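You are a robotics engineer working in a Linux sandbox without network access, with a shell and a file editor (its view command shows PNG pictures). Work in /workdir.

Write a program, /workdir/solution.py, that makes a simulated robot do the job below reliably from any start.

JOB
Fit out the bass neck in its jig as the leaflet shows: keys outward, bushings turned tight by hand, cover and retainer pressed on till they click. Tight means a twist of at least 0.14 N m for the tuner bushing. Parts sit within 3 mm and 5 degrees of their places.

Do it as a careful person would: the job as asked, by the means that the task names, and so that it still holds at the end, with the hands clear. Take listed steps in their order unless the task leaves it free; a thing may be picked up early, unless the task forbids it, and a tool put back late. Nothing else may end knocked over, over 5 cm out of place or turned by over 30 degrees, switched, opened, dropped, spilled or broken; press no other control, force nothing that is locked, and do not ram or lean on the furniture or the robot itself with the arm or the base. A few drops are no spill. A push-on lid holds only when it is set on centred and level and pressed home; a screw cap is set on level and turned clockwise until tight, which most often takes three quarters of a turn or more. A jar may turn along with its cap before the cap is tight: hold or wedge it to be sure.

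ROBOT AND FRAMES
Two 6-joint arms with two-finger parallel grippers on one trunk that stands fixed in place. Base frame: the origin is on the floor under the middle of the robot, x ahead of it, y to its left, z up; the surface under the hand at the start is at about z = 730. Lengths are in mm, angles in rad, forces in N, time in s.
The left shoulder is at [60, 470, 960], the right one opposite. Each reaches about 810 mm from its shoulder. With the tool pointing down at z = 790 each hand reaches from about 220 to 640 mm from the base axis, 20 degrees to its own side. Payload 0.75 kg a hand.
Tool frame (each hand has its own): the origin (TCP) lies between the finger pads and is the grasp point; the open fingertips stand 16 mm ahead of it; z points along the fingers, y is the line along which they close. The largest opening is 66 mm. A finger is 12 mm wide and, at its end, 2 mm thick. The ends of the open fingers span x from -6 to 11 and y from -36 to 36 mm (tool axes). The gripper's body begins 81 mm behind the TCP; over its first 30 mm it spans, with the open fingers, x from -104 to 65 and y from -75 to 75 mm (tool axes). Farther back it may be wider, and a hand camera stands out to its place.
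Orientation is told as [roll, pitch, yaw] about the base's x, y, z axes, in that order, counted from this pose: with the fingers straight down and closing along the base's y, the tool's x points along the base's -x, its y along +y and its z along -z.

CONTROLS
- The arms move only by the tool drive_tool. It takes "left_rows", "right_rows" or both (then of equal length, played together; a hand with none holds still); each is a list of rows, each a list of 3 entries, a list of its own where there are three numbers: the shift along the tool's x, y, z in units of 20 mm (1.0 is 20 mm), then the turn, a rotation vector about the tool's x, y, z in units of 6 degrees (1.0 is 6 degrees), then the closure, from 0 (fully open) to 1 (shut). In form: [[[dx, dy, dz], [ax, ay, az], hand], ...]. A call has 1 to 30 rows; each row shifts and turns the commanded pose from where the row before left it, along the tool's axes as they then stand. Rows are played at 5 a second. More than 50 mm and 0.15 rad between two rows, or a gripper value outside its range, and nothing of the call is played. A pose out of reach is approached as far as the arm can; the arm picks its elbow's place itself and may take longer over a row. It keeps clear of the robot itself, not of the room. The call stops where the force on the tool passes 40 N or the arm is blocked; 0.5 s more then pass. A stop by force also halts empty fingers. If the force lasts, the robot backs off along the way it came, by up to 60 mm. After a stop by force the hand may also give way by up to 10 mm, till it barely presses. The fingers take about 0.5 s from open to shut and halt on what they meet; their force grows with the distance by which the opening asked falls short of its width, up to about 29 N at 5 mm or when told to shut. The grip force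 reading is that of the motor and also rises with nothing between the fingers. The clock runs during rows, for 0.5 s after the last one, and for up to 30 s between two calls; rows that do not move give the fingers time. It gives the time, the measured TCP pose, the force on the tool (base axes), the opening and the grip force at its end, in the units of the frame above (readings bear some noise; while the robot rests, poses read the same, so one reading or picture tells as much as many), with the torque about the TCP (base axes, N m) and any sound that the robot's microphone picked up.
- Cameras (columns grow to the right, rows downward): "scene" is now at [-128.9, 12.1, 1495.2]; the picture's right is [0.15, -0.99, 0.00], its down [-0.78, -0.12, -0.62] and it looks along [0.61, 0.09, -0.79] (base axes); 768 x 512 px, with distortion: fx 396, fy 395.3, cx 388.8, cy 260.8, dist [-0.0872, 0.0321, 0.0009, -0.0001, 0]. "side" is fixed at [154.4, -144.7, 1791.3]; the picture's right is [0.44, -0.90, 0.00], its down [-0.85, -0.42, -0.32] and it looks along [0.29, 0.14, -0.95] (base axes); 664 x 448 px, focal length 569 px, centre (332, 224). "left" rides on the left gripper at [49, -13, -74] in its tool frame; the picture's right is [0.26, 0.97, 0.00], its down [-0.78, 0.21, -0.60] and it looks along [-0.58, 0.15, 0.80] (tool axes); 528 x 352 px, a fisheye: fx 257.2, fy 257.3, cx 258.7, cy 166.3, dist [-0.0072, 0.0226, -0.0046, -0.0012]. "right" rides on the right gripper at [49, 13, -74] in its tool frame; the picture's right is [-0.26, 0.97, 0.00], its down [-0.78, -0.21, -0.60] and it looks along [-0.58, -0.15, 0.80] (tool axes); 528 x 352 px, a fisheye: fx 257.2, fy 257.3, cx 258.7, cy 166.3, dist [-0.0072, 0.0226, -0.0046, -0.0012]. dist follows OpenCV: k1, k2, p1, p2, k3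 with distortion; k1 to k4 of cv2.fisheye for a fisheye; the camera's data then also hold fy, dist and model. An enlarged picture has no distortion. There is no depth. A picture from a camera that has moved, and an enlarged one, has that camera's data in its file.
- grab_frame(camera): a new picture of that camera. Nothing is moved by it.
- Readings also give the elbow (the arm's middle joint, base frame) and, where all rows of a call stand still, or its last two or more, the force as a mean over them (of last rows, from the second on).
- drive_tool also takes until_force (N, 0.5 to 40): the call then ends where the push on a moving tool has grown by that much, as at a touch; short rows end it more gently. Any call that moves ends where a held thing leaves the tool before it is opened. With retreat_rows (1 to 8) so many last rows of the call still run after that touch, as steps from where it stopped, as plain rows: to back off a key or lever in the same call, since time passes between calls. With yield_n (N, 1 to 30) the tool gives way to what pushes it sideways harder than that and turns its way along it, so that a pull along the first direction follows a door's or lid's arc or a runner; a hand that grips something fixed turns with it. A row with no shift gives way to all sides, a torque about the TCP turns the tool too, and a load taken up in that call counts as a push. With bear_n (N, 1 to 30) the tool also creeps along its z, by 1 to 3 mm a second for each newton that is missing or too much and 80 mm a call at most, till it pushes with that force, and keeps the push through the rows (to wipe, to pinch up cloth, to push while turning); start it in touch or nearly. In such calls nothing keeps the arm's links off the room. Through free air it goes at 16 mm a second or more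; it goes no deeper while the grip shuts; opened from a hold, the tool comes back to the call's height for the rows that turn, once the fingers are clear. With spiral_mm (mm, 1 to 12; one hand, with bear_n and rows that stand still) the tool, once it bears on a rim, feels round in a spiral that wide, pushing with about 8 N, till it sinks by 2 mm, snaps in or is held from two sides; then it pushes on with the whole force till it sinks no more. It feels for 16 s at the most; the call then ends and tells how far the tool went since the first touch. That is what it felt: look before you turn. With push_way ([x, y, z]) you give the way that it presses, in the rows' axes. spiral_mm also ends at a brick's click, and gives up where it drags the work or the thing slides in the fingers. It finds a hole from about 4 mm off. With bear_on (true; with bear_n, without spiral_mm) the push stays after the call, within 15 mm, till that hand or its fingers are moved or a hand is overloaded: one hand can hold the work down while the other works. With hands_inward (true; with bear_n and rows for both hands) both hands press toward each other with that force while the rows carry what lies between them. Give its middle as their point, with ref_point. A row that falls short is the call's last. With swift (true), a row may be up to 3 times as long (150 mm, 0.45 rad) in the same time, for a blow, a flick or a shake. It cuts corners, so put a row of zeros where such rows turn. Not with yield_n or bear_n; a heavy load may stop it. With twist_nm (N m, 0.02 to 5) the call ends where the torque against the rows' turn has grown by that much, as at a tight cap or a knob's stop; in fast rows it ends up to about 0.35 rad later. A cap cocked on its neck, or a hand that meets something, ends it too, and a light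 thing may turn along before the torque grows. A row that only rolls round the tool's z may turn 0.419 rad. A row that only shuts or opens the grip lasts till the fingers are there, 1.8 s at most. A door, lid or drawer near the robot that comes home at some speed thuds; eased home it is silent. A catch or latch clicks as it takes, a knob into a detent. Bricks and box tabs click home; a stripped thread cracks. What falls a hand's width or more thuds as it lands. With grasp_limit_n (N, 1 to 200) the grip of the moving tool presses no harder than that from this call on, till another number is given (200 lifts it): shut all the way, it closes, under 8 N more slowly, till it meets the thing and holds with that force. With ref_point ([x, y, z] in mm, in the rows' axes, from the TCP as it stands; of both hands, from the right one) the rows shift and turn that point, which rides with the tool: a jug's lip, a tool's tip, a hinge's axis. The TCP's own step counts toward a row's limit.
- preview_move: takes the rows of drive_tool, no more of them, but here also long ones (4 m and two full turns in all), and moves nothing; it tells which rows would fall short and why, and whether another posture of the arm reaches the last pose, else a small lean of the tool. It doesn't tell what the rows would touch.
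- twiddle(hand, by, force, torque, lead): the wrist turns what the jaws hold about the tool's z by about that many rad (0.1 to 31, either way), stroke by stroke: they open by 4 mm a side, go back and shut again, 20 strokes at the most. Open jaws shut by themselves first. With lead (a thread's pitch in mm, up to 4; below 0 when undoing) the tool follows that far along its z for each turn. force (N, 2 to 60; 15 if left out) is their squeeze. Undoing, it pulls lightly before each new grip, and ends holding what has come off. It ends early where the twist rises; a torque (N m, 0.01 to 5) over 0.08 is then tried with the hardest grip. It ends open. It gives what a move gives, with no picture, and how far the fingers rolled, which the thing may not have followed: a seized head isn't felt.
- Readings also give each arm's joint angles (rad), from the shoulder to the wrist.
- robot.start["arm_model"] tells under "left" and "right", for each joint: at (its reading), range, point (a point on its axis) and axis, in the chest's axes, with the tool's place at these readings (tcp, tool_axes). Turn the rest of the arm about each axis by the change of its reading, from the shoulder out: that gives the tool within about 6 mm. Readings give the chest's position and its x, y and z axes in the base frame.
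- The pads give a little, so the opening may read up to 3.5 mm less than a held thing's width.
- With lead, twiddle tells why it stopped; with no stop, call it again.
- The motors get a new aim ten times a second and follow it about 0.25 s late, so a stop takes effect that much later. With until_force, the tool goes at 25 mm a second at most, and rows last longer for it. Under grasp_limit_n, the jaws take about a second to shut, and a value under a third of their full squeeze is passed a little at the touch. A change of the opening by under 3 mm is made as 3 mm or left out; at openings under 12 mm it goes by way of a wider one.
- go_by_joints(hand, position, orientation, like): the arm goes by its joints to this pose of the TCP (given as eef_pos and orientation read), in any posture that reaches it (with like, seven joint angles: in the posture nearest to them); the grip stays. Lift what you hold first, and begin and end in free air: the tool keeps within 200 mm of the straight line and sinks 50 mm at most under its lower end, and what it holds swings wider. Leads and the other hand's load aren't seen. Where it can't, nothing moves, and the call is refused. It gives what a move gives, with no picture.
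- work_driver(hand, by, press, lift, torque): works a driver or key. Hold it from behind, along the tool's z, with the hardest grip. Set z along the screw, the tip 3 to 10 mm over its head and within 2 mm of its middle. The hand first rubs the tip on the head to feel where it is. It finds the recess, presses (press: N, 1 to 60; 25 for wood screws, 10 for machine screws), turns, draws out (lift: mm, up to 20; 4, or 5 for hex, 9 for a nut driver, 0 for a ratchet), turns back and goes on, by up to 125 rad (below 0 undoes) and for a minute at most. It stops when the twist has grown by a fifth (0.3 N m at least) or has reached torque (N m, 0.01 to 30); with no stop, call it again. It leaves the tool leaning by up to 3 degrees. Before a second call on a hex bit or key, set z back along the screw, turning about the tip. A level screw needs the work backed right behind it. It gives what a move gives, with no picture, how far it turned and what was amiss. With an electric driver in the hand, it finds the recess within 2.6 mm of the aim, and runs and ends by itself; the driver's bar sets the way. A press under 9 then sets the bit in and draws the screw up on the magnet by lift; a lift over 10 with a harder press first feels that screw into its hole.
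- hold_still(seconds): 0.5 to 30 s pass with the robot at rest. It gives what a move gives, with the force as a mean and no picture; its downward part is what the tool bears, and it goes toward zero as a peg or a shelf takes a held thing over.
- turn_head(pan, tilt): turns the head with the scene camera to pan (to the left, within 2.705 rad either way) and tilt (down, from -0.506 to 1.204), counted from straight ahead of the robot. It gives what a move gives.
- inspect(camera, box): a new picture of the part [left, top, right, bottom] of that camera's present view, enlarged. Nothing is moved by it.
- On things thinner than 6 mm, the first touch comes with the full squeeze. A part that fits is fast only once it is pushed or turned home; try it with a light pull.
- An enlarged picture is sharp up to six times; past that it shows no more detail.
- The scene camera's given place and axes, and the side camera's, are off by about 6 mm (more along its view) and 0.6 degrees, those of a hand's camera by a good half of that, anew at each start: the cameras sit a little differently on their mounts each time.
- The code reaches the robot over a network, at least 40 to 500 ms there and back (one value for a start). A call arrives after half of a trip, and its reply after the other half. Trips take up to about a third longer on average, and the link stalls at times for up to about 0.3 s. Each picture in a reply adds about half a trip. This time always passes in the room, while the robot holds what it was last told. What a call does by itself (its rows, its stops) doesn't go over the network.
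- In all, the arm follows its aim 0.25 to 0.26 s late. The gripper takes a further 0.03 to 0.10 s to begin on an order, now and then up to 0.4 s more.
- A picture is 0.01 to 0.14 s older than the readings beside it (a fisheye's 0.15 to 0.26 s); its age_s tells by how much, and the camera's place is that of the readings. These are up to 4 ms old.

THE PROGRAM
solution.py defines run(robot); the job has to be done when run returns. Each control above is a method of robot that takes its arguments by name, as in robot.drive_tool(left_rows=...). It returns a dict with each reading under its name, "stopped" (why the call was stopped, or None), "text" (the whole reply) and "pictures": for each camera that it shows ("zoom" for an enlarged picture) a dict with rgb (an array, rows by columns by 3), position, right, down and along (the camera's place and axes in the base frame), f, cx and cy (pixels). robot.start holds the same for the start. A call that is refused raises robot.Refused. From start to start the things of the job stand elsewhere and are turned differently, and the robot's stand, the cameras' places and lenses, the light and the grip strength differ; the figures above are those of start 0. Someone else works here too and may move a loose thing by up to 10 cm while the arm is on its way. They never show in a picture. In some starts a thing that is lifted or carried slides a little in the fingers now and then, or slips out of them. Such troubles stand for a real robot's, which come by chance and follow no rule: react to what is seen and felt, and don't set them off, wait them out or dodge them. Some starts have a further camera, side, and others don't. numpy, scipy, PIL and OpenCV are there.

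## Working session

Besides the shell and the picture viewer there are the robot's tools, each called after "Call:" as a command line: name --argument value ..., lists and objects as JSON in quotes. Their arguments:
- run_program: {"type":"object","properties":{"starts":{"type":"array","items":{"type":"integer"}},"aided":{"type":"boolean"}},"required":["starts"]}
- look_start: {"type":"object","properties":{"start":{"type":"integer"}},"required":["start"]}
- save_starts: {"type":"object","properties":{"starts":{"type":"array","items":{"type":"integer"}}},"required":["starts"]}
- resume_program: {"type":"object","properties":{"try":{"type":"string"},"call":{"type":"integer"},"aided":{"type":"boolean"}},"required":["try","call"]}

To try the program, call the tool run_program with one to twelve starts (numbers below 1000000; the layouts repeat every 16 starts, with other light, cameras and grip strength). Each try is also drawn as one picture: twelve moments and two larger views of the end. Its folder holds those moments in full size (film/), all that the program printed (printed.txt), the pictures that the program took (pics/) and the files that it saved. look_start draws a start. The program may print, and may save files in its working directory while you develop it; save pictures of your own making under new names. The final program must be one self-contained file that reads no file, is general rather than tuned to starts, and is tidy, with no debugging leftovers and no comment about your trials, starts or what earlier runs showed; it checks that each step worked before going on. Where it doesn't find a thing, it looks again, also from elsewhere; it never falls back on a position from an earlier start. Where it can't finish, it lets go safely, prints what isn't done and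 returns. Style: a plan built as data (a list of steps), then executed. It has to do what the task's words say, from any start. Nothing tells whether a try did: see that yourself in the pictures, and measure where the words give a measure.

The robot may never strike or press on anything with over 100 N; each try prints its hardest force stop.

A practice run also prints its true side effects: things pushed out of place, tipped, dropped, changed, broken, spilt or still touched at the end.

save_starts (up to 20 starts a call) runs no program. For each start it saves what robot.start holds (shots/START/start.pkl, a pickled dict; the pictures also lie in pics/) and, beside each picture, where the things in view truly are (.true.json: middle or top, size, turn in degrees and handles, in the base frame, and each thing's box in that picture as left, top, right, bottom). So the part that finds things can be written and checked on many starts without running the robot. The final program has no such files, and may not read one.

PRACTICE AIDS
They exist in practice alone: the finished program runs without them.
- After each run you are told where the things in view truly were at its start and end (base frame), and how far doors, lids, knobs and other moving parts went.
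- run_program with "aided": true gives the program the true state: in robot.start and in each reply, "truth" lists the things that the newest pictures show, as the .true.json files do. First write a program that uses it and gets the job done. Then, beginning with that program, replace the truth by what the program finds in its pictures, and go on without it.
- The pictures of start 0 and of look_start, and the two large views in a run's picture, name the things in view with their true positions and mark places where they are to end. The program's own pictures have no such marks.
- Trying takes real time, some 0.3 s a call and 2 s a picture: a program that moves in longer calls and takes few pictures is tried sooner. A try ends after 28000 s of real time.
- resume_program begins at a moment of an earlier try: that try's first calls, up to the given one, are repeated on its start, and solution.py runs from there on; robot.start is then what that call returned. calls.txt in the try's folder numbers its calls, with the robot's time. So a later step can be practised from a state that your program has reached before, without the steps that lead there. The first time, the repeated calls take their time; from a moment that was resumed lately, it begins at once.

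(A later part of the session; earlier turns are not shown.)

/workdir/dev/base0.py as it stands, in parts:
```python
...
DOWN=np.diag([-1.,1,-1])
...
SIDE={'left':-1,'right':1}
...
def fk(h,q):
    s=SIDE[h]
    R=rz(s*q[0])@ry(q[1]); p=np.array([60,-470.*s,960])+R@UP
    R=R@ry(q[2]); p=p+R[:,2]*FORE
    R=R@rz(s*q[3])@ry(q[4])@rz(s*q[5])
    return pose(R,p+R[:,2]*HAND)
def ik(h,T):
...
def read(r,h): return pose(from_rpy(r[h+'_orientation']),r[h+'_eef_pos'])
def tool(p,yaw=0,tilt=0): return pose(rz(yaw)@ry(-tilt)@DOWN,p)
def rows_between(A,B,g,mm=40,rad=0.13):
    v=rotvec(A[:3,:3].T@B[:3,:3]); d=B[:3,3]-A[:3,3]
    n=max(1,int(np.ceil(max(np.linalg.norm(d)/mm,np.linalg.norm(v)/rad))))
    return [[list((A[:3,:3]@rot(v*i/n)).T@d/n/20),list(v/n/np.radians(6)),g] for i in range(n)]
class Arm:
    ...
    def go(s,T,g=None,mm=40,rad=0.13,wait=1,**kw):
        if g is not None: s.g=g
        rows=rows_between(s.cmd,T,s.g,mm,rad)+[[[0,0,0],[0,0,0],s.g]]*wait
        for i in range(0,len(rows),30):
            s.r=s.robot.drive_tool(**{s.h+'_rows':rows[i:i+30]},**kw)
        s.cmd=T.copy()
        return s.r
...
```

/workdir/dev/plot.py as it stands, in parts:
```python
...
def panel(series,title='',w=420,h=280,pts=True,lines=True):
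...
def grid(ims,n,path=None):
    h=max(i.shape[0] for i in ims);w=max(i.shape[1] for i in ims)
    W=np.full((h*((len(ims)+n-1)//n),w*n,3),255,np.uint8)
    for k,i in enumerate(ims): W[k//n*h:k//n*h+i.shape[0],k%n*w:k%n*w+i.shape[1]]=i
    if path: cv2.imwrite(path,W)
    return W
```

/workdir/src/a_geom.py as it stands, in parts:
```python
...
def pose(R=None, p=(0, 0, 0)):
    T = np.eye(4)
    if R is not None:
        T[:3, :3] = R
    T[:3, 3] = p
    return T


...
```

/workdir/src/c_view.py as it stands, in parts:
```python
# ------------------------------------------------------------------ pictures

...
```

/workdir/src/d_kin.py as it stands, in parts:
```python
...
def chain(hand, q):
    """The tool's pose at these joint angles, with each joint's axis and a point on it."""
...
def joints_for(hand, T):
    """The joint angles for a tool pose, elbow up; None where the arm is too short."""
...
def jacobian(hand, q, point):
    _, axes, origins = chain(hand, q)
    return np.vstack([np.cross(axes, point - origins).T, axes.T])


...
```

View /tmp/a.png

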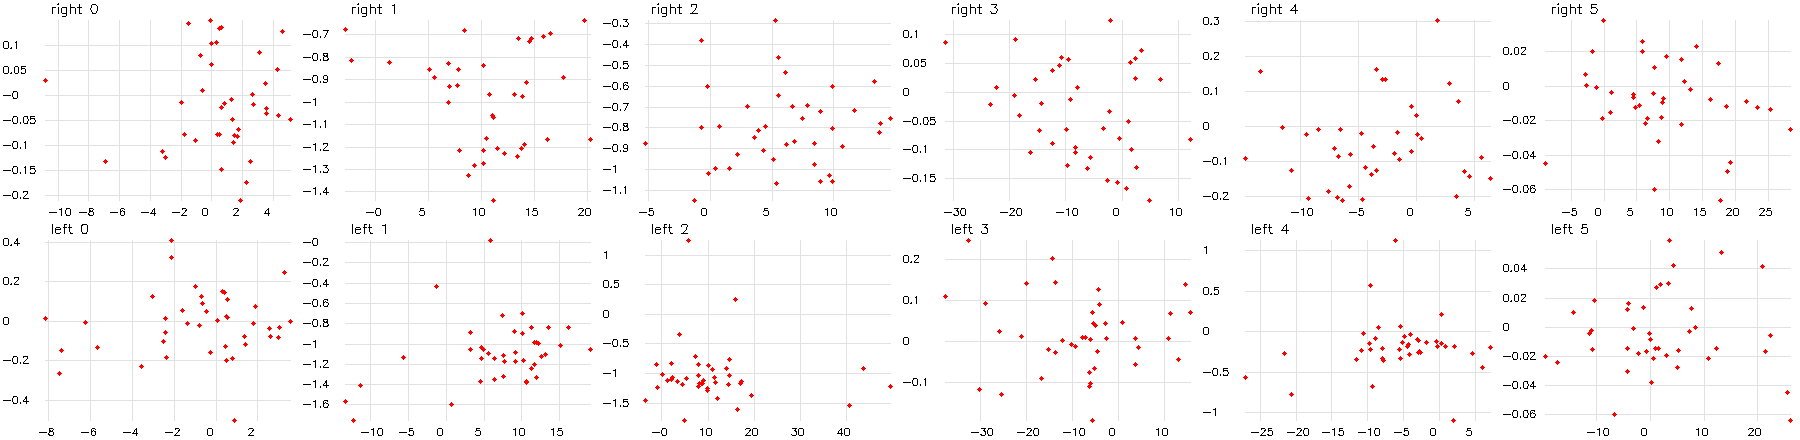

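```bash
cd /workdir && cat runs/007_start0/solution.py; cat runs/009_start0/solution.py; cat runs/008_start0/solution.py; head -c 2500 runs/008_start0/printed.txt
```

```text
exec(open('/workdir/dev/base0.py').read())
def run(robot):
    log=[]
    t0=time.time()
    for h,T in (('right',tool([540,-160,850],0.55,0.2)),('right',tool([330,-380,850],1.5,0.0))):
        if not log: a=Arm(robot,h)
        a.go(T); q0=ik(h,T)
        for d in list(range(0,40,4))+list(range(40,-40,-4))+list(range(-40,41,4)):
            q=q0+d/1000*np.array([.5,1,-1,1,1,1])
            a.go(fk(h,q)); log.append((h,a.r['t'],q,ik(h,a.T),a.r[h+'_ft_force'],a.r[h+'_moment']))
        for d in (0,):
            a.go(fk(h,q0))
            for i in range(8):
                a.go(fk(h,q0),wait=5); log.append((h,a.r['t'],q0,ik(h,a.T),a.r[h+'_ft_force'],a.r[h+'_moment']))
    pickle.dump(log,open('log.pkl','wb'))
    print(time.time()-t0, len(log))
exec(open('/workdir/dev/base0.py').read())
def run(robot):
    log=[]; rng=np.random.default_rng(0)
    arms={h:Arm(robot,h) for h in SIDE}
    for h,T in (('right',tool([540,-160,850],0.55,0.2)),('right',tool([330,-380,850],1.5,0.0)),('left',tool([700,250,870],-0.3,0.7))):
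        a=arms[h]
        a.go(T); q0=ik(h,T)
        for k in range(3):
            a.r=robot.hold_still(seconds=12); log.append((h,a.r['t'],q0,ik(h,a.T),a.r[h+'_ft_force'],a.r[h+'_moment']))
        for k in range(60):
            q=q0+rng.uniform(-1,1,6)*np.array([4,20,10,6,6,6])/1000
            a.go(fk(h,q),wait=4); log.append((h,a.r['t'],q,ik(h,a.T),a.r[h+'_ft_force'],a.r[h+'_moment']))
        a.go(T)
        for k in range(3):
            t0=time.time(); a.r=robot.hold_still(seconds=12); log.append((h,a.r['t'],q0,ik(h,a.T),a.r[h+'_ft_force'],a.r[h+'_moment']))
        print(time.time()-t0)
    pickle.dump(log,open('log.pkl','wb'))
exec(open('/workdir/dev/base0.py').read())
def path(a,Ts,**kw):
    rows=[]
    for T in Ts:
        rows+=rows_between(a.cmd,T,a.g,49,0.149); a.cmd=T.copy()
    a.r=a.robot.drive_tool(**{a.h+'_rows':rows},**kw)
def run(robot):
    h='right'
    a=Arm(robot,h); a.cmd[:3,:3]=DOWN
    T0=tool([540,-160,850],0.55,0.2)
    a.go(T0)
    def rep(tag,T): print(tag,a.T[:3,3]-T[:3,3],np.round((ik(h,a.T)-ik(h,T))*1000,1))
    for k in range(10):
        T=T0.copy(); T[1,3]+=0.5*max(k-3,0)
        U=T.copy(); U[2,3]+=25; U[1,3]+=6
        path(a,[U,U,U]+[T]*3); rep('approach',T)
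    for amp,per in ((np.array([8,35,20,12,12,12]),1),(np.array([8,35,20,12,12,12]),2),(np.array([4,22,10,6,6,6]),1)):
      for k in range(10):
        T=T0.copy(); T[1,3]+=0.5*max(k-3,0)
        q=ik(h,T); n=12
        path(a,[fk(h,q+amp/1000*(-1)**(i//per)*(1-i/n)) for i in range(n)]+[T]); rep(f'dither {per}',T)
    for k in range(10):
        T=T0.copy(); T[1,3]+=0.5*max(k-3,0)
        path(a,[T]*2); rep('small',T)
    for k in range(5):
        a.r=robot.hold_still(seconds=10); rep('hold',T)
approach [-1.1  3.3  5.6] [  4.6  -1.5 -17.1   4.1  21.6   5.4]
approach [-2.9  3.   2.1] [ 5.6 -0.2 -8.1  5.3 16.1  5.8]
approach [-2.6  2.3  1.9] [ 4.9 -0.4 -7.   3.1 15.3  6.2]
approach [-1.   2.5  4.6] [  3.6   0.5 -17.8   3.3  23.2   4.8]
approach [0.6 2.5 4.9] [  2.1   3.2 -23.5   3.4  23.2   4.3]
approach [-0.2  3.   5.4] [  3.3   2.5 -24.2   4.3  26.6   5. ]
approach [-1.   2.6  3.6] [  3.5   1.2 -15.6   4.3  19.2   5.2]
approach [-1.   2.   3.9] [  2.5   0.3 -15.1   4.5  20.6   4.2]
approach [-0.7  3.   5.2] [  3.9  -0.3 -18.1   3.9  21.2   6.8]
approach [-0.8  4.2  6.7] [  5.9  -1.2 -21.3   3.4  23.4   8.9]
dither 1 [-1.  -1.  -6.2] [ -2.8  18.  -14.9   7.3  18.7  -8.2]
dither 1 [-1.9 -0.3 -7.6] [  2.   18.5 -10.9  -2.   14.4   3. ]
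dither 1 [-3.  -0.5 -7.1] [  0.1  17.3 -11.    6.7  20.5  -4.1]
dither 1 [ -3.7  -1.6 -11.5] [ 0.1 22.2 -5.2  3.4 15.  -2.4]
dither 1 [ -2.2  -2.7 -10.7] [-2.4 23.  -9.4  1.6 17.5 -4. ]
dither 1 [-0.7  0.  -5.6] [ -1.7  20.3 -21.3   7.9  22.8  -5.5]
dither 1 [-0.3 -1.2 -7.4] [ -3.3  21.5 -17.2   6.   17.6  -6.1]
dither 1 [ -1.9  -1.8 -10. ] [ -2.7  23.4 -12.5   6.1  18.   -5.5]
dither 1 [-1.  -1.7 -7.5] [ -1.2  20.5 -15.5  -1.2  20.   -0.6]
dither 1 [ -2.1  -0.5 -10.5] [ -0.5  24.7 -13.1   6.   15.2  -5.3]
dither 2 [ 0.4 -1.1 -5. ] [ -3.6  19.4 -21.5   5.2  22.   -8. ]
dither 2 [-1.1 -1.4 -9.1] [ -2.4  24.9 -18.4   4.6  21.4  -9.5]
dither 2 [-1.5 -0.8 -8.1] [ -1.6  21.4 -15.    6.3  18.4  -7.6]
dither 2 [-0.6 -0.6 -9.6] [ -1.5  26.  -18.2   4.1  16.1  -1.5]
dither 2 [ -1.6  -1.1 -10.8] [ -2.9  26.8 -16.1   9.1  18.1  -5.1]
dither 2 [-0.9  0.3 -7.9] [ -0.8  24.7 -21.8   7.   20.9  -6.2]
dither 2 [-0.8 -1.4 -9.1] [ -2.6  25.2 -18.9   4.4  20.6  -2.7]
dither 2 [ 2.3 -0.1 -6.4] [ -4.   27.4 -31.3   5.6  20.8  -4.7]
dither 2 [ 1.2 -0.3 -6.2] [ -3.8  23.1 -23.9   7.4  17.6  -3.4]
dither 2 [ -2.2  -1.6 -12.5] [ -2.3  28.3 -13.4   6.9  16.9  -3.5]
dither 1 [ -1.3  -1.  -12.6] [ -2.3  34.  -23.9   6.8  23.8  -3.5]
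dither 1 [ -1.3  -0.9 -13.7] [ -2.2  33.5 -18.8   7.1  16.1  -5.6]
dither 1 [ -0.7  -0.4 -11.6] [ -2.7  32.3 -23.5   9.   20.1  -4.9]
dither 1 [ -0.8  -1.5 -11.6] [ -3.3  31.8 -23.1   6.2  23.2  -6.2]
dither 1 [ -2.1  -1.6 -12.4] [ -2.2  29.9 -16.9   6.   20.9  -5. ]
dither 1 [ -1.3   0.5 -10.5] [  0.1  28.7 -20.3   6.1  17.5  -0.8]
dither 1 [-0.7 -0.3 -8.2] [ -1.   27.4 -26.3   4.2  26.8  -1. ]
dither 1 [-1.  -1.5 -9.6] [ -2.3  25.  -16.8   3.7  18.7  -4. ]
dither 1 [ 0.3  0.6 -7.6] [ -1.5  26.  -24.9   7.   18.6  -
```

```bash
cd /workdir && cat > /tmp/k.py <<'E'
exec(open('/workdir/dev/lib.py').read())
ims=[]
log=pickle.load(open('/workdir/runs/007_start0/log.pkl','rb'))
n=len(log)//2
sets=[log[:n],log[n:]]
log=pickle.load(open('/workdir/runs/009_start0/log.pkl','rb'))
sets+=[log[:66],log[132:]]
for S in sets:
    D=[];Tq=[]
    for h,t,qc,q,F,M in S:
        T=chain(h,q)[0]; J=jacobian(h,q,T[:3,3]); D.append(qc-q); Tq.append(J.T@np.r_[np.array(F)/1000,M])
    D=np.array(D);Tq=np.array(Tq)
    for j in range(6):
        A=np.c_[D[:,j],np.ones(len(D))]; c=np.linalg.lstsq(A,Tq[:,j],rcond=None)[0]
        print(h,j,c,np.std(Tq[:,j]-A@c).round(3),np.std(Tq[:,j]).round(3))
        ims.append(panel([(D[:,j]*1000,Tq[:,j])],f'{h} {j}',w=300,h=220,lines=len(ims)<12))
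grid(ims,6,'/tmp/a.png')
E
python3 /tmp/k.py; tail -n 17 runs/008_start0/printed.txt
```

```text
right 0 [11.09 -0.02] 0.259 0.261
right 1 [20.39  0.57] 0.643 0.733
right 2 [-241.96    0.37] 1.367 2.199
right 3 [-9.66 -0.09] 0.084 0.091
right 4 [184.44   0.62] 1.314 1.535
right 5 [-4.83  0.01] 0.026 0.032
right 0 [ 8.03 -0.03] 0.177 0.178
right 1 [18.79  0.29] 0.266 0.343
right 2 [-211.89   -0.5 ] 0.618 1.736
right 3 [-25.91  -0.51] 0.092 0.131
right 4 [146.91  -0.58] 0.579 0.863
right 5 [-1.91  0.04] 0.038 0.039
right 0 [-34.23   0.05] 0.316 0.324
right 1 [-36.93  -0.23] 0.884 0.966
right 2 [-108.15   -0.04] 1.333 1.495
right 3 [3.79 0.04] 0.101 0.102
right 4 [-53.13  -0.03] 0.882 0.912
right 5 [-0.81 -0.  ] 0.025 0.025
left 0 [-31.53  -0.01] 0.351 0.354
left 1 [-30.25  -0.26] 0.635 0.709
left 2 [-25.8    0.15] 1.095 1.109
left 3 [-1.46 -0.01] 0.061 0.061
left 4 [-41.75  -0.21] 0.653 0.681
left 5 [-0.67  0.01] 0.028 0.028
dither 1 [ 0.3  0.6 -7.6] [ -1.5  26.  -24.9   7.   18.6  -0.9]
dither 1 [-0.7 -0.6 -7.5] [ -2.7  23.  -20.    8.1  20.8 -11.4]
small [ 0.4  1.5 -8.1] [ -0.3  30.3 -31.3   7.1  22.9  -6.6]
small [ 0.2  1.2 -8.3] [ -0.6  29.3 -28.6   7.1  21.3  -6.9]
small [ 0.3  1.  -8.4] [ -1.   29.3 -28.4   7.2  20.9  -7.4]
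small [ 0.2  0.8 -8.6] [ -1.2  29.5 -28.2   7.3  21.6  -7.6]
small [ 0.1  0.1 -8.6] [ -2.2  27.7 -24.9   7.5  20.   -8.7]
small [-0.1 -0.8 -8.6] [ -3.5  27.3 -24.5   7.8  23.  -10.1]
small [ 0.1 -1.1 -8.3] [ -4.1  25.5 -22.    7.9  20.3 -10.8]
small [ 0.2 -1.5 -8.1] [ -4.8  24.8 -21.2   8.1  20.3 -11.6]
small [ 0.1 -1.7 -8.1] [ -5.1  24.  -19.8   8.1  19.7 -11.8]
small [-0.2 -1.8 -7.7] [ -4.9  22.3 -18.1   8.1  19.6 -11.6]
hold [ 1.  -0.6 -5.8] [ -4.4  23.5 -26.4   8.3  22.8 -13.2]
hold [ 1.1 -0.2 -5.6] [ -3.1  23.7 -27.5   5.8  22.6 -10.7]
hold [ 1.  -0.1 -5.7] [ -2.8  24.5 -28.6   5.7  24.  -10.5]
hold [ 0.9 -0.1 -5.9] [ -2.7  24.4 -27.8   5.7  23.3 -10.3]
hold [ 0.9 -0.1 -6. ] [ -2.7  24.5 -27.7   5.7  23.  -10.3]
```

View /tmp/a.png

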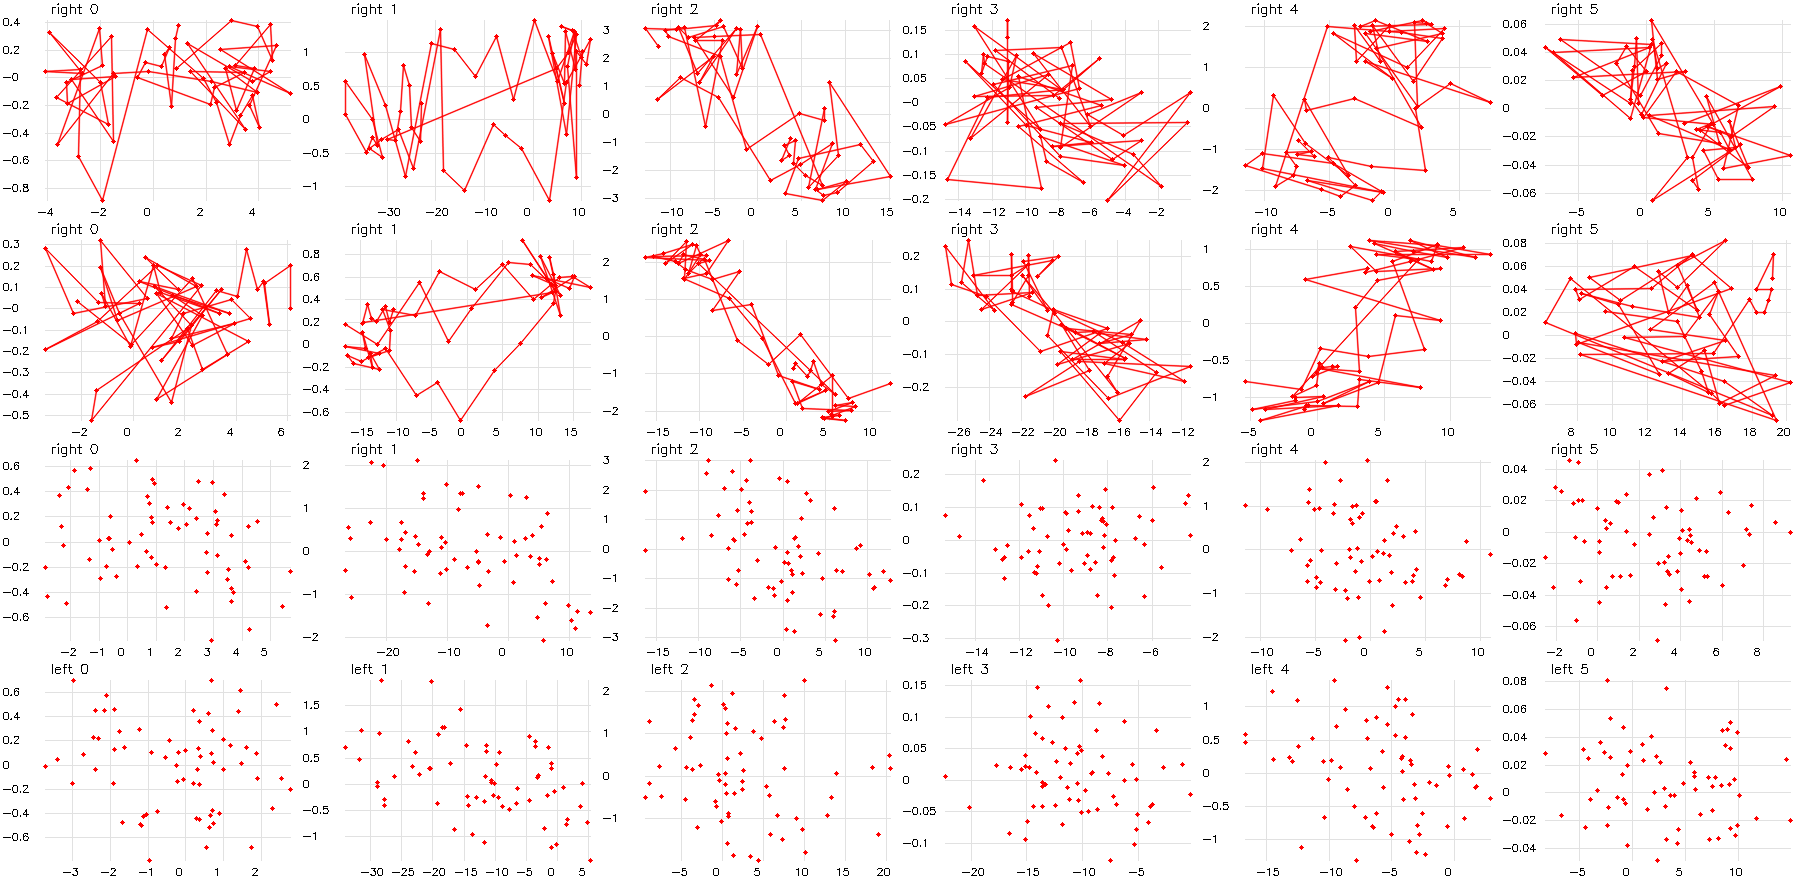

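```bash
cd /workdir && cat > /tmp/k.py <<'E'
exec(open('/workdir/dev/lib.py').read())
ims=[]
log=pickle.load(open('/workdir/runs/009_start0/log.pkl','rb'))
for S in (log[:66],log[66:132],log[132:]):
    qc=np.array([s[2] for s in S]); q=np.array([s[3] for s in S])
    print((q-qc)[[0,1,2,-3,-2,-1]]*1000)
    for j in range(6):
        ims.append(panel([((qc[3:63,j]-q[2:62,j])*1000,(q[3:63,j]-q[2:62,j])*1000)],f'dq vs offset {j}',w=300,h=220,lines=False))
log=pickle.load(open('/workdir/runs/007_start0/log.pkl','rb'))
n=len(log)//2
for S in (log[:n],):
    qc=np.array([s[2] for s in S]); q=np.array([s[3] for s in S])
    for j in range(6):
        ims.append(panel([((qc[:,j]-qc[0,j])*1000,(q[:,j]-qc[0,j])*1000)],f'q vs cmd {j}',w=300,h=220))
grid(ims,6,'/tmp/a.png')
E
python3 /tmp/k.py
```

```text
[[-2.07 -6.11  4.19  8.05  0.75 -4.08]
 [-2.46 -4.96  5.84  8.09 -4.05 -4.5 ]
 [-3.06 -2.74  4.57  8.29 -3.   -5.17]
 [ 0.73 11.11 -0.12  8.22 -0.18 -3.32]
 [ 0.6  10.41 -1.84  8.22  1.24 -3.45]
 [ 0.67  8.89 -0.48  8.15 -0.59 -3.36]]
[[ -2.84  -1.04   9.86  20.83  -4.11 -11.46]
 [ -2.58  -3.48  10.71  19.24  -5.31 -10.07]
 [ -2.37  -5.32  10.33  18.15  -4.94  -9.07]
 [ -2.93  -2.79   4.23  20.16  -3.02 -12.99]
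 [ -3.51  -3.46   4.19  19.11  -4.15 -12.83]
 [ -3.84  -2.95   3.05  19.1   -3.52 -13.14]]
[[ -0.35  10.18 -20.27  11.41  16.71  -7.81]
 [ -0.29  11.66 -18.22  11.14  13.18  -7.47]
 [ -0.2   14.49 -20.37  12.41  14.47  -9.21]
 [  0.91  11.4    7.63  10.43  -1.42  -2.26]
 [ -0.19  10.62   4.38  13.63   0.5   -5.93]
 [ -0.98  10.54   3.68  14.38  -0.73  -7.22]]
```

View /tmp/a.png

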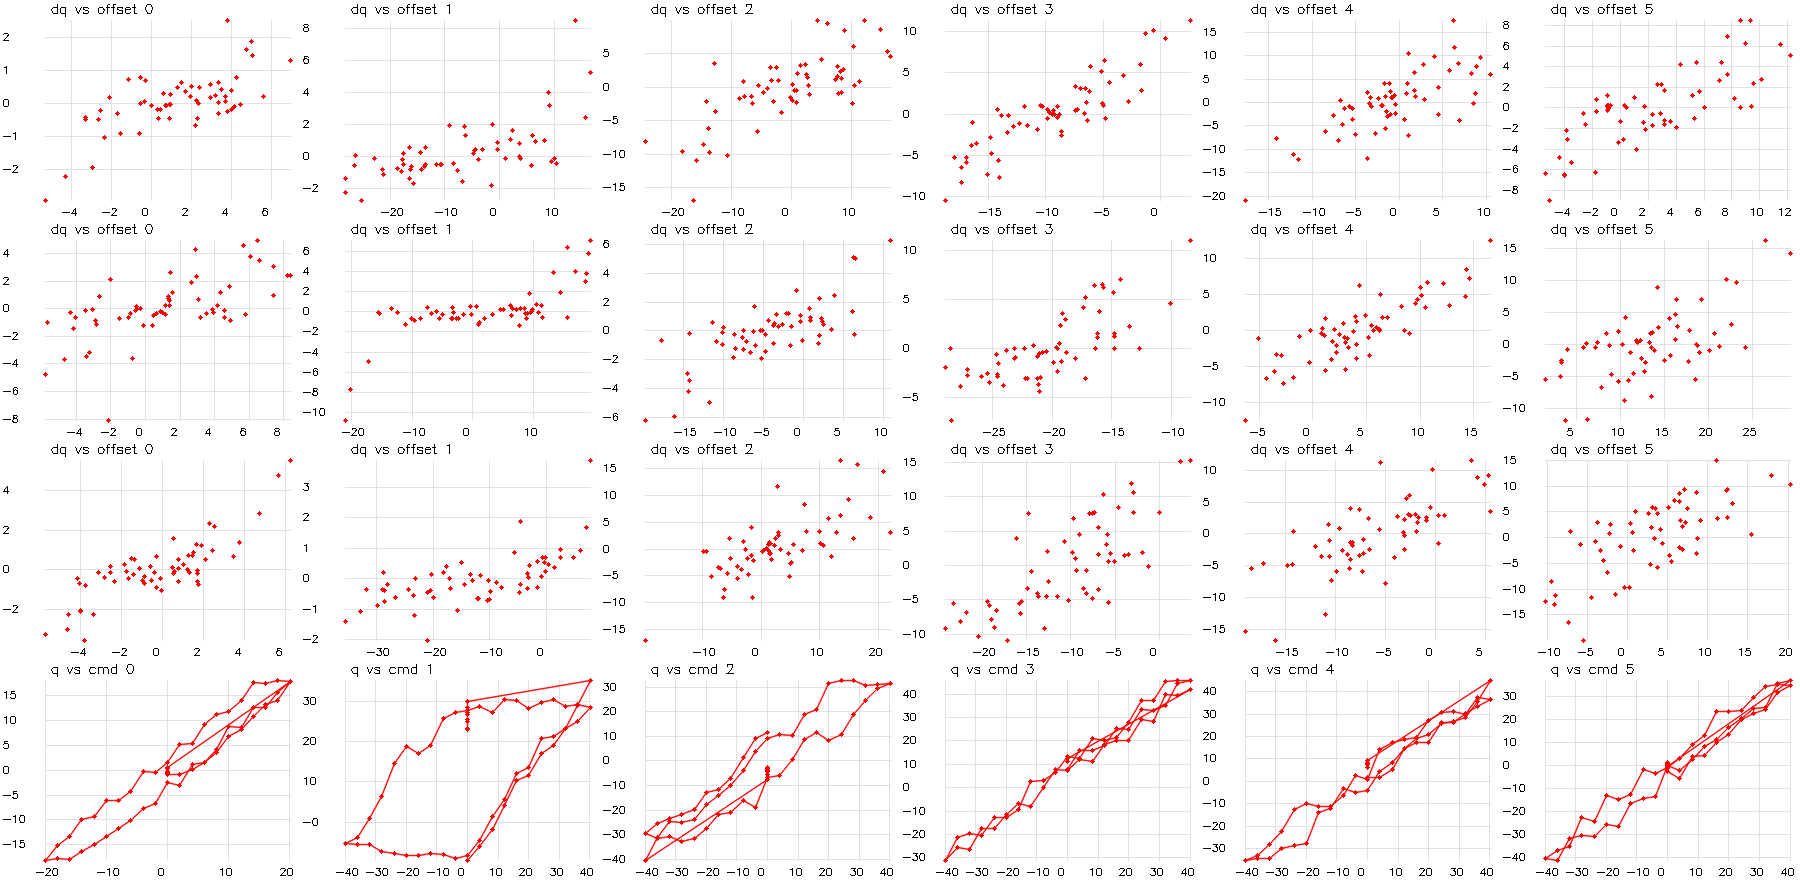

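```bash
cd /workdir && cat > solution.py <<'E'
exec(open('/workdir/dev/base0.py').read())
def run(robot):
    h='right'; a=Arm(robot,h); log=[]
    def rep(tag,T=None):
        T=a.cmd if T is None else T; r=a.r
        print(tag,round(r['t'],1),a.T[:3,3],'e',a.T[:3,3]-T[:3,3],np.round((ik(h,a.T)-ik(h,T))*1000,0),'F',r[h+'_ft_force'],r[h+'_moment'],r['stopped'] or '')
    def jump(T):
        o=Rotation.from_matrix(T[:3,:3]@DOWN).as_euler('xyz')
        a.r=robot.go_by_joints(hand=h,position=[float(x) for x in T[:3,3]],orientation=[float(x) for x in o]); a.cmd=T.copy()
    T0=tool([470,-130,800],0.7,0.15)
    r=robot.preview_move(right_rows=[[[0,0,1],[0,0,0],0]]); print({k:v for k,v in r.items() if k not in('truth','pictures')})
    jump(T0); rep('jump'); print(a.r['text'][:600])
    a.g=1.
    a.go(T0); rep('still')
    for k in range(2): a.r=robot.hold_still(seconds=15); rep('hold')
    for k in range(2):
        a.go(tool([330,-400,900],-1.0,0.3)); rep('A'); a.go(tool([400,-300,950],1.8,0.0)); rep('B'); a.go(T0); rep('back')
        a.r=robot.hold_still(seconds=25); rep('hold')
    for z in list(range(770,728,-4))+list(range(720,660,-10)):
        a.go(tool([470,-130,z],0.7,0.15),wait=2); rep('z%d'%z)
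        if a.r['stopped']: print(a.r['text'][:500]); break
    a.go(a.cmd,wait=2); rep('after')
    C=a.cmd.copy(); C[2,3]+=50; a.go(C); rep('up50')
    jump(T0); rep('jump')
    C=T0.copy(); C[2,3]=740; a.go(C,until_force=5,wait=0); rep('touch5'); print(a.r['text'][:400])
    a.cmd=a.T; a.go(a.cmd,wait=3); rep('after'); C=a.cmd.copy(); C[2,3]+=30; a.go(C); rep('up30'); a.r=robot.hold_still(seconds=20); rep('hold')
    C=a.cmd.copy(); C[2,3]-=26; a.go(C); rep('down26')
    for n in (5,20):
        a.go(a.cmd,wait=10,bear_n=n); rep('bear'); print(a.r['text'][:400])
        a.cmd=a.T; a.go(a.cmd,wait=3); rep('after')
    C=a.cmd.copy(); C[2,3]+=30; a.go(C); rep('up30'); a.r=robot.hold_still(seconds=20); rep('hold')
E
```

```text
(no output)
```

Call:
run_program --starts '[0]' --aided true

```text
start 0: the program ran to its end; ended at 189 s after 35 calls; force stops 1, the hardest at 40 N; side effects: none; picture: runs/013_start0/film.png
truly, at the start (base frame, mm): bass neck middle [394.0, 95.0, 753.0], turned -90.0 degrees; bass tuner middle [655.0, 357.0, 766.0], turned 12.0 degrees; tuner washer middle [466.0, 325.0, 749.0], turned -90.0 degrees; bass tuner middle [715.0, 378.0, 766.0], turned 179.0 degrees; tuner washer middle [466.0, 269.0, 749.0], turned -90.0 degrees; bass tuner middle [640.0, 266.0, 766.0], turned -90.0 degrees; tuner washer middle [466.0, 213.0, 749.0], turned -90.0 degrees; bass tuner middle [640.0, 204.0, 766.0], turned -90.0 degrees; tuner washer middle [466.0, 157.0, 749.0], turned -90.0 degrees; bass tuner middle [734.0, 161.0, 766.0], turned -28.0 degrees; tuner washer middle [466.0, 101.0, 749.0], turned -90.0 degrees; bone nut middle [413.0, -348.0, 744.0], turned -146.0 degrees; tuner bushing middle [484.0, -267.0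, 748.0], turned 60.0 degrees; tuner bushing middle [523.0, -368.0, 748.0], turned -17.0 degrees; tuner bushing middle [578.0, -268.0, 748.0], turned 41.0 degrees; tuner bushing middle [605.0, -406.0, 738.0], turned -160.0 degrees
truly, at the end (base frame, mm): bass neck middle [395.0, 95.0, 753.0], turned -90.0 degrees; bass tuner middle [655.0, 358.0, 766.0], turned 12.0 degrees; tuner washer middle [467.0, 325.0, 749.0], turned -90.0 degrees; bass tuner middle [715.0, 378.0, 766.0], turned 179.0 degrees; tuner washer middle [467.0, 269.0, 749.0], turned -90.0 degrees; bass tuner middle [640.0, 266.0, 766.0], turned -90.0 degrees; tuner washer middle [467.0, 213.0, 749.0], turned -90.0 degrees; bass tuner middle [640.0, 204.0, 766.0], turned -90.0 degrees; tuner washer middle [467.0, 157.0, 749.0], turned -90.0 degrees; bass tuner middle [734.0, 161.0, 766.0], turned -28.0 degrees; tuner washer middle [467.0, 101.0, 749.0], turned -90.0 degrees; bone nut middle [413.0, -348.0, 744.0], turned -146.0 degrees; tuner bushing middle [484.0, -267.0, 748.0], turned 60.0 degrees; tuner bushing middle [523.0, -368.0, 748.0], turned -17.0 degrees; tuner bushing middle [578.0, -268.0, 748.0], turned 41.0 degrees; tuner bushing middle [605.0, -406.0, 738.0], turned -160.0 degrees
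ommanded pose now lies on the row's line, as far along as the tool got
t: 131.2
left_eef_pos: [369.7, 195.7, 985.8]
left_orientation: [0.003, 0.011, 0.0]
left_ft_force: [0.5, 0.1, -0.2]
left_moment: [0.0, -0.01, 0.0]
left_gripper_width: 65.9
left_finger_force: 0.0
left_joint angles: [0.723, 0.211, 0.0, 1.546, 0.005, 1.396, 0.721]
left_elbow: [151.2, 389.9, 1241.1]
right_eef_pos: [468.8, -131.5, 757.9]
right_orientation: [0.0, -0.141, 0.698]
right_ft_force: [3.8, 3.0,
after 132.9 [ 468.8 -131.5  758. ] e [0.  0.  0.1] [ 0. -0.  0. -0.  0.  0.] F [3.2, 3.0, 4.1] [-0.19, 0.21, 0.03] 
up30 134.2 [ 463.4 -136.2  772.2] e [ -5.4  -4.7 -15.7] [-0. 26.  7. -0. -0. -0.] F [-1.6, -0.9, -3.7] [0.05, -0.12, -0.01] 
hold 155.1 [ 466.6 -133.3  779.4] e [-2.2 -1.8 -8.5] [-1. 18. -3.  3.  5. -2.] F [2.6, 1.1, -2.6] [-0.01, 0.02, 0.02] 
down26 156.4 [ 471.6 -129.3  770.6] e [2.8 2.2 8.7] [ -1. -13.  -6.   3.   7.  -3.] F [0.7, 0.4, 2.2] [-0.11, 0.14, 0.0] 
bear 159.5 [ 470.3 -130.3  758. ] e [ 1.5  1.2 -3.9] [-1. 11. -7.  3. -8. -3.] F [-6.0, -5.2, 6.1] [0.02, -0.02, -0.01] 
t: 159.5
left_eef_pos: [369.7, 195.7, 985.8]
left_orientation: [0.003, 0.011, 0.0]
left_ft_force: [-0.4, 0.1, -0.4]
left_mean force: [-0.06, 0.11, 0.02]
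left_moment: [0.0, 0.0, -0.03]
left_gripper_width: 65.9
left_finger_force: 0.0
left_joint angles: [0.723, 0.211, 0.0, 1.546, 0.005, 1.396, 0.721]
left_elbow: [151.2, 389.9, 1241.1]
right_eef_pos: [470.3, -130.3, 758.0]
right_orientation: [0.002, -
after 161.2 [ 470.4 -130.2  758.1] e [0.1 0.1 0.1] [ 0.  0. -1. -0.  1.  0.] F [-4.8, -3.9, 5.0] [-0.02, 0.02, 0.0] 
bear 164.4 [ 472.4 -128.5  757.6] e [ 2.1  1.8 -0.4] [  0.   6. -11.   0.  -1.   0.] F [-13.4, -9.7, 20.0] [-0.38, 0.38, 0.03] 
t: 164.4
left_eef_pos: [369.7, 195.7, 985.8]
left_orientation: [0.003, 0.011, 0.0]
left_ft_force: [0.8, 0.6, -0.3]
left_mean force: [-0.04, 0.07, 0.05]
left_moment: [0.03, -0.02, -0.01]
left_gripper_width: 65.9
left_finger_force: 0.1
left_joint angles: [0.723, 0.211, 0.0, 1.546, 0.005, 1.396, 0.721]
left_elbow: [151.2, 389.9, 1241.1]
right_eef_pos: [472.4, -128.5, 757.6]
right_orientation: [0.002,
after 166.1 [ 472.5 -128.5  757.6] e [0.1 0.  0. ] [-0.  0. -0.  0.  0. -0.] F [-12.5, -11.1, 20.9] [-0.3, 0.36, 0.03] 
up30 167.4 [ 468.  -132.2  758.2] e [ -4.4  -3.7 -29.4] [ -0.  55.   3.  -0. -28.   0.] F [3.0, 2.4, -2.9] [0.08, -0.14, -0.04] 
hold 188.3 [ 468.6 -131.8  762.2] e [ -3.8  -3.3 -25.4] [ -0.  46.   5.  -0. -28.  -0.] F [1.7, 2.4, -1.7] [0.03, -0.04, -0.02]
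```

```bash
cd /workdir && grep -v -E '^(left_|right_|chest|head|t:)' runs/013_start0/printed.txt | head -50 | cut -c1-420
```

```text
{'stopped': None, 'text': 'every row is in reach', 'every row is in reach': ''}
jump 2.0 [ 463.4 -133.   793.2] e [-6.6 -3.  -6.8] [ 3.  7.  9.  1. 14.  8.] F [-7.0, -4.8, 1.5] [-0.07, 0.11, -0.04] 
c
still 3.7 [ 466.  -132.   792.8] e [-4.  -2.  -7.2] [ 2.  9.  9.  0. -1. -2.] F [-2.3, -2.4, 1.7] [-0.03, 0.02, 0.0] 
hold 19.6 [ 466.1 -132.3  791.3] e [-3.9 -2.3 -8.7] [ 1. 11. 10. -0. -4. -1.] F [-1.6, -0.3, 1.3] [0.0, 0.02, 0.01] 
hold 35.5 [ 466.1 -132.8  790.2] e [-3.9 -2.8 -9.8] [ 1. 15.  7. -0. -1. -0.] F [-0.8, -0.6, 0.5] [0.0, 0.01, -0.02] 
A 39.4 [ 330.4 -399.2  893.4] e [ 0.4  0.8 -6.6] [-0. 27. -3.  2. -6. -4.] F [5.8, 2.3, -1.8] [0.1, -0.11, 0.01] 
B 45.0 [ 397.2 -303.7  945.4] e [-2.8 -3.7 -4.6] [-6. -1. 17.  1. -5.  3.] F [-6.5, -2.7, -1.6] [0.08, -0.19, -0.02] 
back 47.9 [ 464.5 -137.3  791.7] e [-5.5 -7.3 -8.3] [-4.  3. 23.  0.  2. -3.] F [-6.3, -5.5, 2.1] [-0.05, 0.17, -0.02] 
hold 73.8 [ 466.2 -134.7  791.3] e [-3.8 -4.7 -8.7] [-2.  9. 14. -2. -2. -2.] F [-2.7, -0.6, 0.9] [-0.03, 0.07, 0.0] 
A 77.7 [ 330.1 -399.7  892.2] e [ 0.1  0.3 -7.8] [ -2.  26.   2.   0. -14.  -3.] F [4.5, 3.0, -1.0] [0.14, -0.06, 0.06] 
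B 83.2 [ 396.4 -305.7  944.4] e [-3.6 -5.7 -5.6] [-10.  -5.  26.   1. -10.  -4.] F [-5.6, -3.3, -1.8] [0.03, -0.13, 0.0] 
back 86.1 [ 465.5 -135.3  792.6] e [-4.5 -5.3 -7.4] [-3.  3. 21.  4. -5. -4.] F [-7.3, -6.0, 0.5] [0.03, -0.02, 0.01] 
hold 112.0 [ 466.5 -133.5  792.2] e [-3.5 -3.5 -7.8] [-2.  8. 12.  3. -3. -6.] F [-1.1, -0.9, 0.7] [0.02, 0.02, -0.02] 
z770 113.5 [ 468.3 -131.6  766.8] e [-1.7 -1.6 -3.2] [-1.  3.  6.  3. -2. -4.] F [1.2, 1.4, 1.4] [-0.07, 0.11, 0.02] 
z766 115.0 [ 467.9 -132.1  763.8] e [-2.1 -2.1 -2.2] [-1. -1.  9.  3. -2. -4.] F [1.8, 0.8, 1.5] [-0.11, 0.12, 0.02] 
z762 116.5 [ 466.9 -132.9  758.1] e [-3.1 -2.9 -3.9] [-1.  2. 11.  3. -1. -6.] F [0.0, -0.5, 4.4] [-0.07, 0.14, -0.01] 
z758 118.0 [ 467.  -132.9  757.9] e [-3.  -2.9 -0.1] [-2. -6. 11.  3.  7. -6.] F [-4.4, -4.5, 11.7] [-0.19, 0.27, -0.02] 
z754 119.5 [ 467.1 -132.8  757.8] e [-2.9 -2.8  3.8] [ -1. -13.  10.   3.  15.  -6.] F [-7.5, -7.3, 15.4] [-0.26, 0.31, 0.01] 
z750 121.0 [ 467.2 -132.8  757.6] e [-2.8 -2.8  7.6] [ -2. -22.  12.   3.  19.  -6.] F [-11.8, -10.3, 21.0] [-0.36, 0.46, 0.05] 
z746 122.6 [ 467.6 -132.6  757.5] e [-2.4 -2.6 11.5] [ -2. -29.  10.   3.  28.  -6.] F [-17.0, -14.0, 27.6] [-0.52, 0.61, 0.03] 
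z742 124.0 [ 469.5 -133.3  758.3] e [-0.5 -3.3 16.3] [ -5. -39.  12.   4.  30.  -8.] F [3.7, 2.3, -0.1] [-0.13, 0.07, 0.03] stopped in row 3 (right hand): the force on the tool passed its limit at 40 N (the readings are from after the stop); the commanded pose is now the measured one
after 125.5 [ 468.5 -133.3  758.2] e [-1.5 -3.3 16.2] [ -3. -39.  13.   2.  33.  -2.] F [-1.8, -2.0, 0.3] [0.13, -0.1, 0.0] 
up50 127.0 [ 463.4 -136.1  791.7] e [-6.6 -6.1 -0.3] [-2. -3.  4.  2. 42. -1.] F [-1.8, -1.8, -4.7] [0.11, -0.1, 0.02] 
jump 128.2 [ 465.8 -134.4  791.8] e [-4.2 -4.4 -8.2] [-1. 12.  6. -0. 10.  1.] F [-4.4, -3.1, 1.7] [-0.05, 0.16, -0.01] 
touch5 131.2 [ 468.8 -131.5  757.9] e [-1.2 -1.5 17.9] [ -1. -38.   3.  -0.  43.   2.] F [3.8, 3.0, 4.9] [-0.24, 0.22, -0.01] stopped in row 2 (right hand): the force on the tool changed by as much as was asked; the commanded pose now lies on the row's line, as far along as the tool got
after 132.9 [ 468.8 -131.5  758. ] e [0.  0.  0.1] [ 0. -0.  0. -0.  0.  0.] F [3.2, 3.0, 4.1] [-0.19, 0.21, 0.03] 
up30 134.2 [ 463.4 -136.2  772.2] e [ -5.4  -4.7 -15.7] [-0. 26.  7. -0. -0. -0.] F [-1.6, -0.9, -3.7] [0.05, -0.12, -0.01] 
hold 155.1 [ 466.6 -133.3  779.4] e [-2.2 -1.8 -8.5] [-1. 18. -3.  3.  5. -2.] F [2.6, 1.1, -2.6] [-0.01, 0.02, 0.02] 
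down26 156.4 [ 471.6 -129.3  770.6] e [2.8 2.2 8.7] [ -1. -13.  -6.   3.   7.  -3.] F [0.7, 0.4, 2.2] [-0.11, 0.14, 0.0] 
bear 159.5 [ 470.3 -130.3  758. ] e [ 1.5  1.2 -3.9] [-1. 11. -7.  3. -8. -3.] F [-6.0, -5.2, 6.1] [0.02, -0.02, -0.01] 
after 161.2 [ 470.4 -130.2  758.1] e [0.1 0.1 0.1] [ 0.  0. -1. -0.  1.  0.] F [-4.8, -3.9, 5.0] [-0.02, 0.02, 0.0] 
bear 164.4 [ 472.4 -128.5  757.6] e [ 2.1  1.8 -0.4] [  0.   6. -11.   0.  -1.   0.] F [-13.4, -9.7, 20.0] [-0.38, 0.38, 0.03] 
after 166.1 [ 472.5 -128.5  757.6] e [0.1 0.  0. ] [-0.  0. -0.  0.  0. -0.] F [-12.5, -11.1, 20.9] [-0.3, 0.36, 0.03] 
up30 167.4 [ 468.  -132.2  758.2] e [ -4.4  -3.7 -29.4] [ -0.  55.   3.  -0. -28.   0.] F [3.0, 2.4, -2.9] [0.08, -0.14, -0.04] 
hold 188.3 [ 468.6 -131.8  762.2] e [ -3.8  -3.3 -25.4] [ -0.  46.   5.  -0. -28.  -0.] F [1.7, 2.4, -1.7] [0.03, -0.04, -0.02] 
```

```bash
cd /workdir
cat > /tmp/k.py <<'E'
exec(open('/workdir/dev/lib.py').read())
log=pickle.load(open('/workdir/runs/012_start10/log.pkl','rb'))
from collections import Counter
print(Counter(len(l['r']['truth']) for l in log[16:]),Counter(t['name'] for l in log[16:] for t in l['r']['truth']))
for f in glob.glob('shots/*/pics/*.true.json')+glob.glob('shots/*/*.true.json'):
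    t=json.load(open(f)); t=t if isinstance(t,list) else t.get('things',t)
    s={x['name'] for x in t}-{'bass neck','bass tuner','tuner washer','bone nut','tuner bushing'}
    if s: print(f,s)
h='right'
rows=[([467.0,-132.9,757.9],[-2,-6,11,3,7,-6],[-4.4,-4.5,11.7],[-0.19,0.27,-0.02]),([467.1,-132.8,757.8],[-1,-13,10,3,15,-6],[-7.5,-7.3,15.4],[-0.26,0.31,0.01]),([467.2,-132.8,757.6],[-2,-22,12,3,19,-6],[-11.8,-10.3,21.0],[-0.36,0.46,0.05]),([467.6,-132.6,757.5],[-2,-29,10,3,28,-6],[-17.0,-14.0,27.6],[-0.52,0.61,0.03])]
for p,e,F,M in rows:
    T=pose(rz(.7)@ry(-.15)@DOWN,p); q=joints_for(h,T); print(e,jacobian(h,q,T[:3,3]).T@np.r_[np.array(F)/1000,M])
E
python3 /tmp/k.py
```

```text
Counter({16: 162}) Counter({'bass tuner': 810, 'tuner washer': 810, 'tuner bushing': 648, 'bass neck': 162, 'bone nut': 162})
[-2, -6, 11, 3, 7, -6] [-0.37 -4.59 -0.55 -0.06  1.22  0.02]
[-1, -13, 10, 3, 15, -6] [-0.43 -5.63  0.06 -0.13  2.   -0.01]
[-2, -22, 12, 3, 19, -6] [-0.17 -7.35  0.65 -0.07  3.05 -0.05]
[-2, -29, 10, 3, 28, -6] [ 0.06 -9.34  1.41 -0.02  4.33 -0.03]
```

```bash
cd /workdir && cat > solution.py <<'E'
exec(open('/workdir/dev/base0.py').read())
def run(robot):
    A={h:Arm(robot,h) for h in SIDE}; log=[]; rng=np.random.default_rng(0)
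    def jump(h,T):
        o=Rotation.from_matrix(T[:3,:3]@DOWN).as_euler('xyz'); a=A[h]
        a.r=robot.go_by_joints(hand=h,position=[float(x) for x in T[:3,3]],orientation=[float(x) for x in o]); a.cmd=T.copy()
    def play(tag,Q):
        rows={}
        for h,a in A.items():
            rows[h+'_rows']=[]
            for q in Q[h]:
                T=fk(h,q); rows[h+'_rows']+=rows_between(a.cmd,T,0.,49,.149); a.cmd=T
        r=robot.drive_tool(**rows)
        for h in A: log.append((tag,h,r['t'],Q[h][-1],np.delete(r[h+'_joint angles'],2),read(r,h),r[h+'_ft_force'],r[h+'_moment']))
    jump('left',tool([330,400,950])); jump('right',tool([330,-400,950]))
    for k,(rad,yaw,tilt) in enumerate([(300,0,0),(400,1.2,0),(480,-1.2,0),(540,0,0),(580,.5,0),(620,0,.35),(620,.6,.45),(680,-.3,.6),(520,1.5,.4),(450,0,.6)]):
        q0={}
        for h in A:
            s=SIDE[h]; b=s*(0.45 if h=='left' else -0.15)
            T=tool([60+rad*np.cos(b),-470*s+rad*np.sin(b),830],b+s*yaw,tilt); jump(h,T); q0[h]=ik(h,T)
        for rep in range(4):
            sg=(rng.choice([-1,1],6) if rep%2==0 else -sg); u=sg*np.array([.4,1,.7,.6,.6,.6])/1000
            play((k,'in',sg),{h:[q0[h]-u*d for d in (50,50,50,35,20,10,5,0,0)] for h in A})
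            for d in (0,3,6,9):
                play((k,'on',sg),{h:[q0[h]+sg*d/1000*np.array([.3,.5,.5,.7,.7,.7])]*2 for h in A})
    pickle.dump(log,open('log.pkl','wb'))
E
```

```text
(no output)
```

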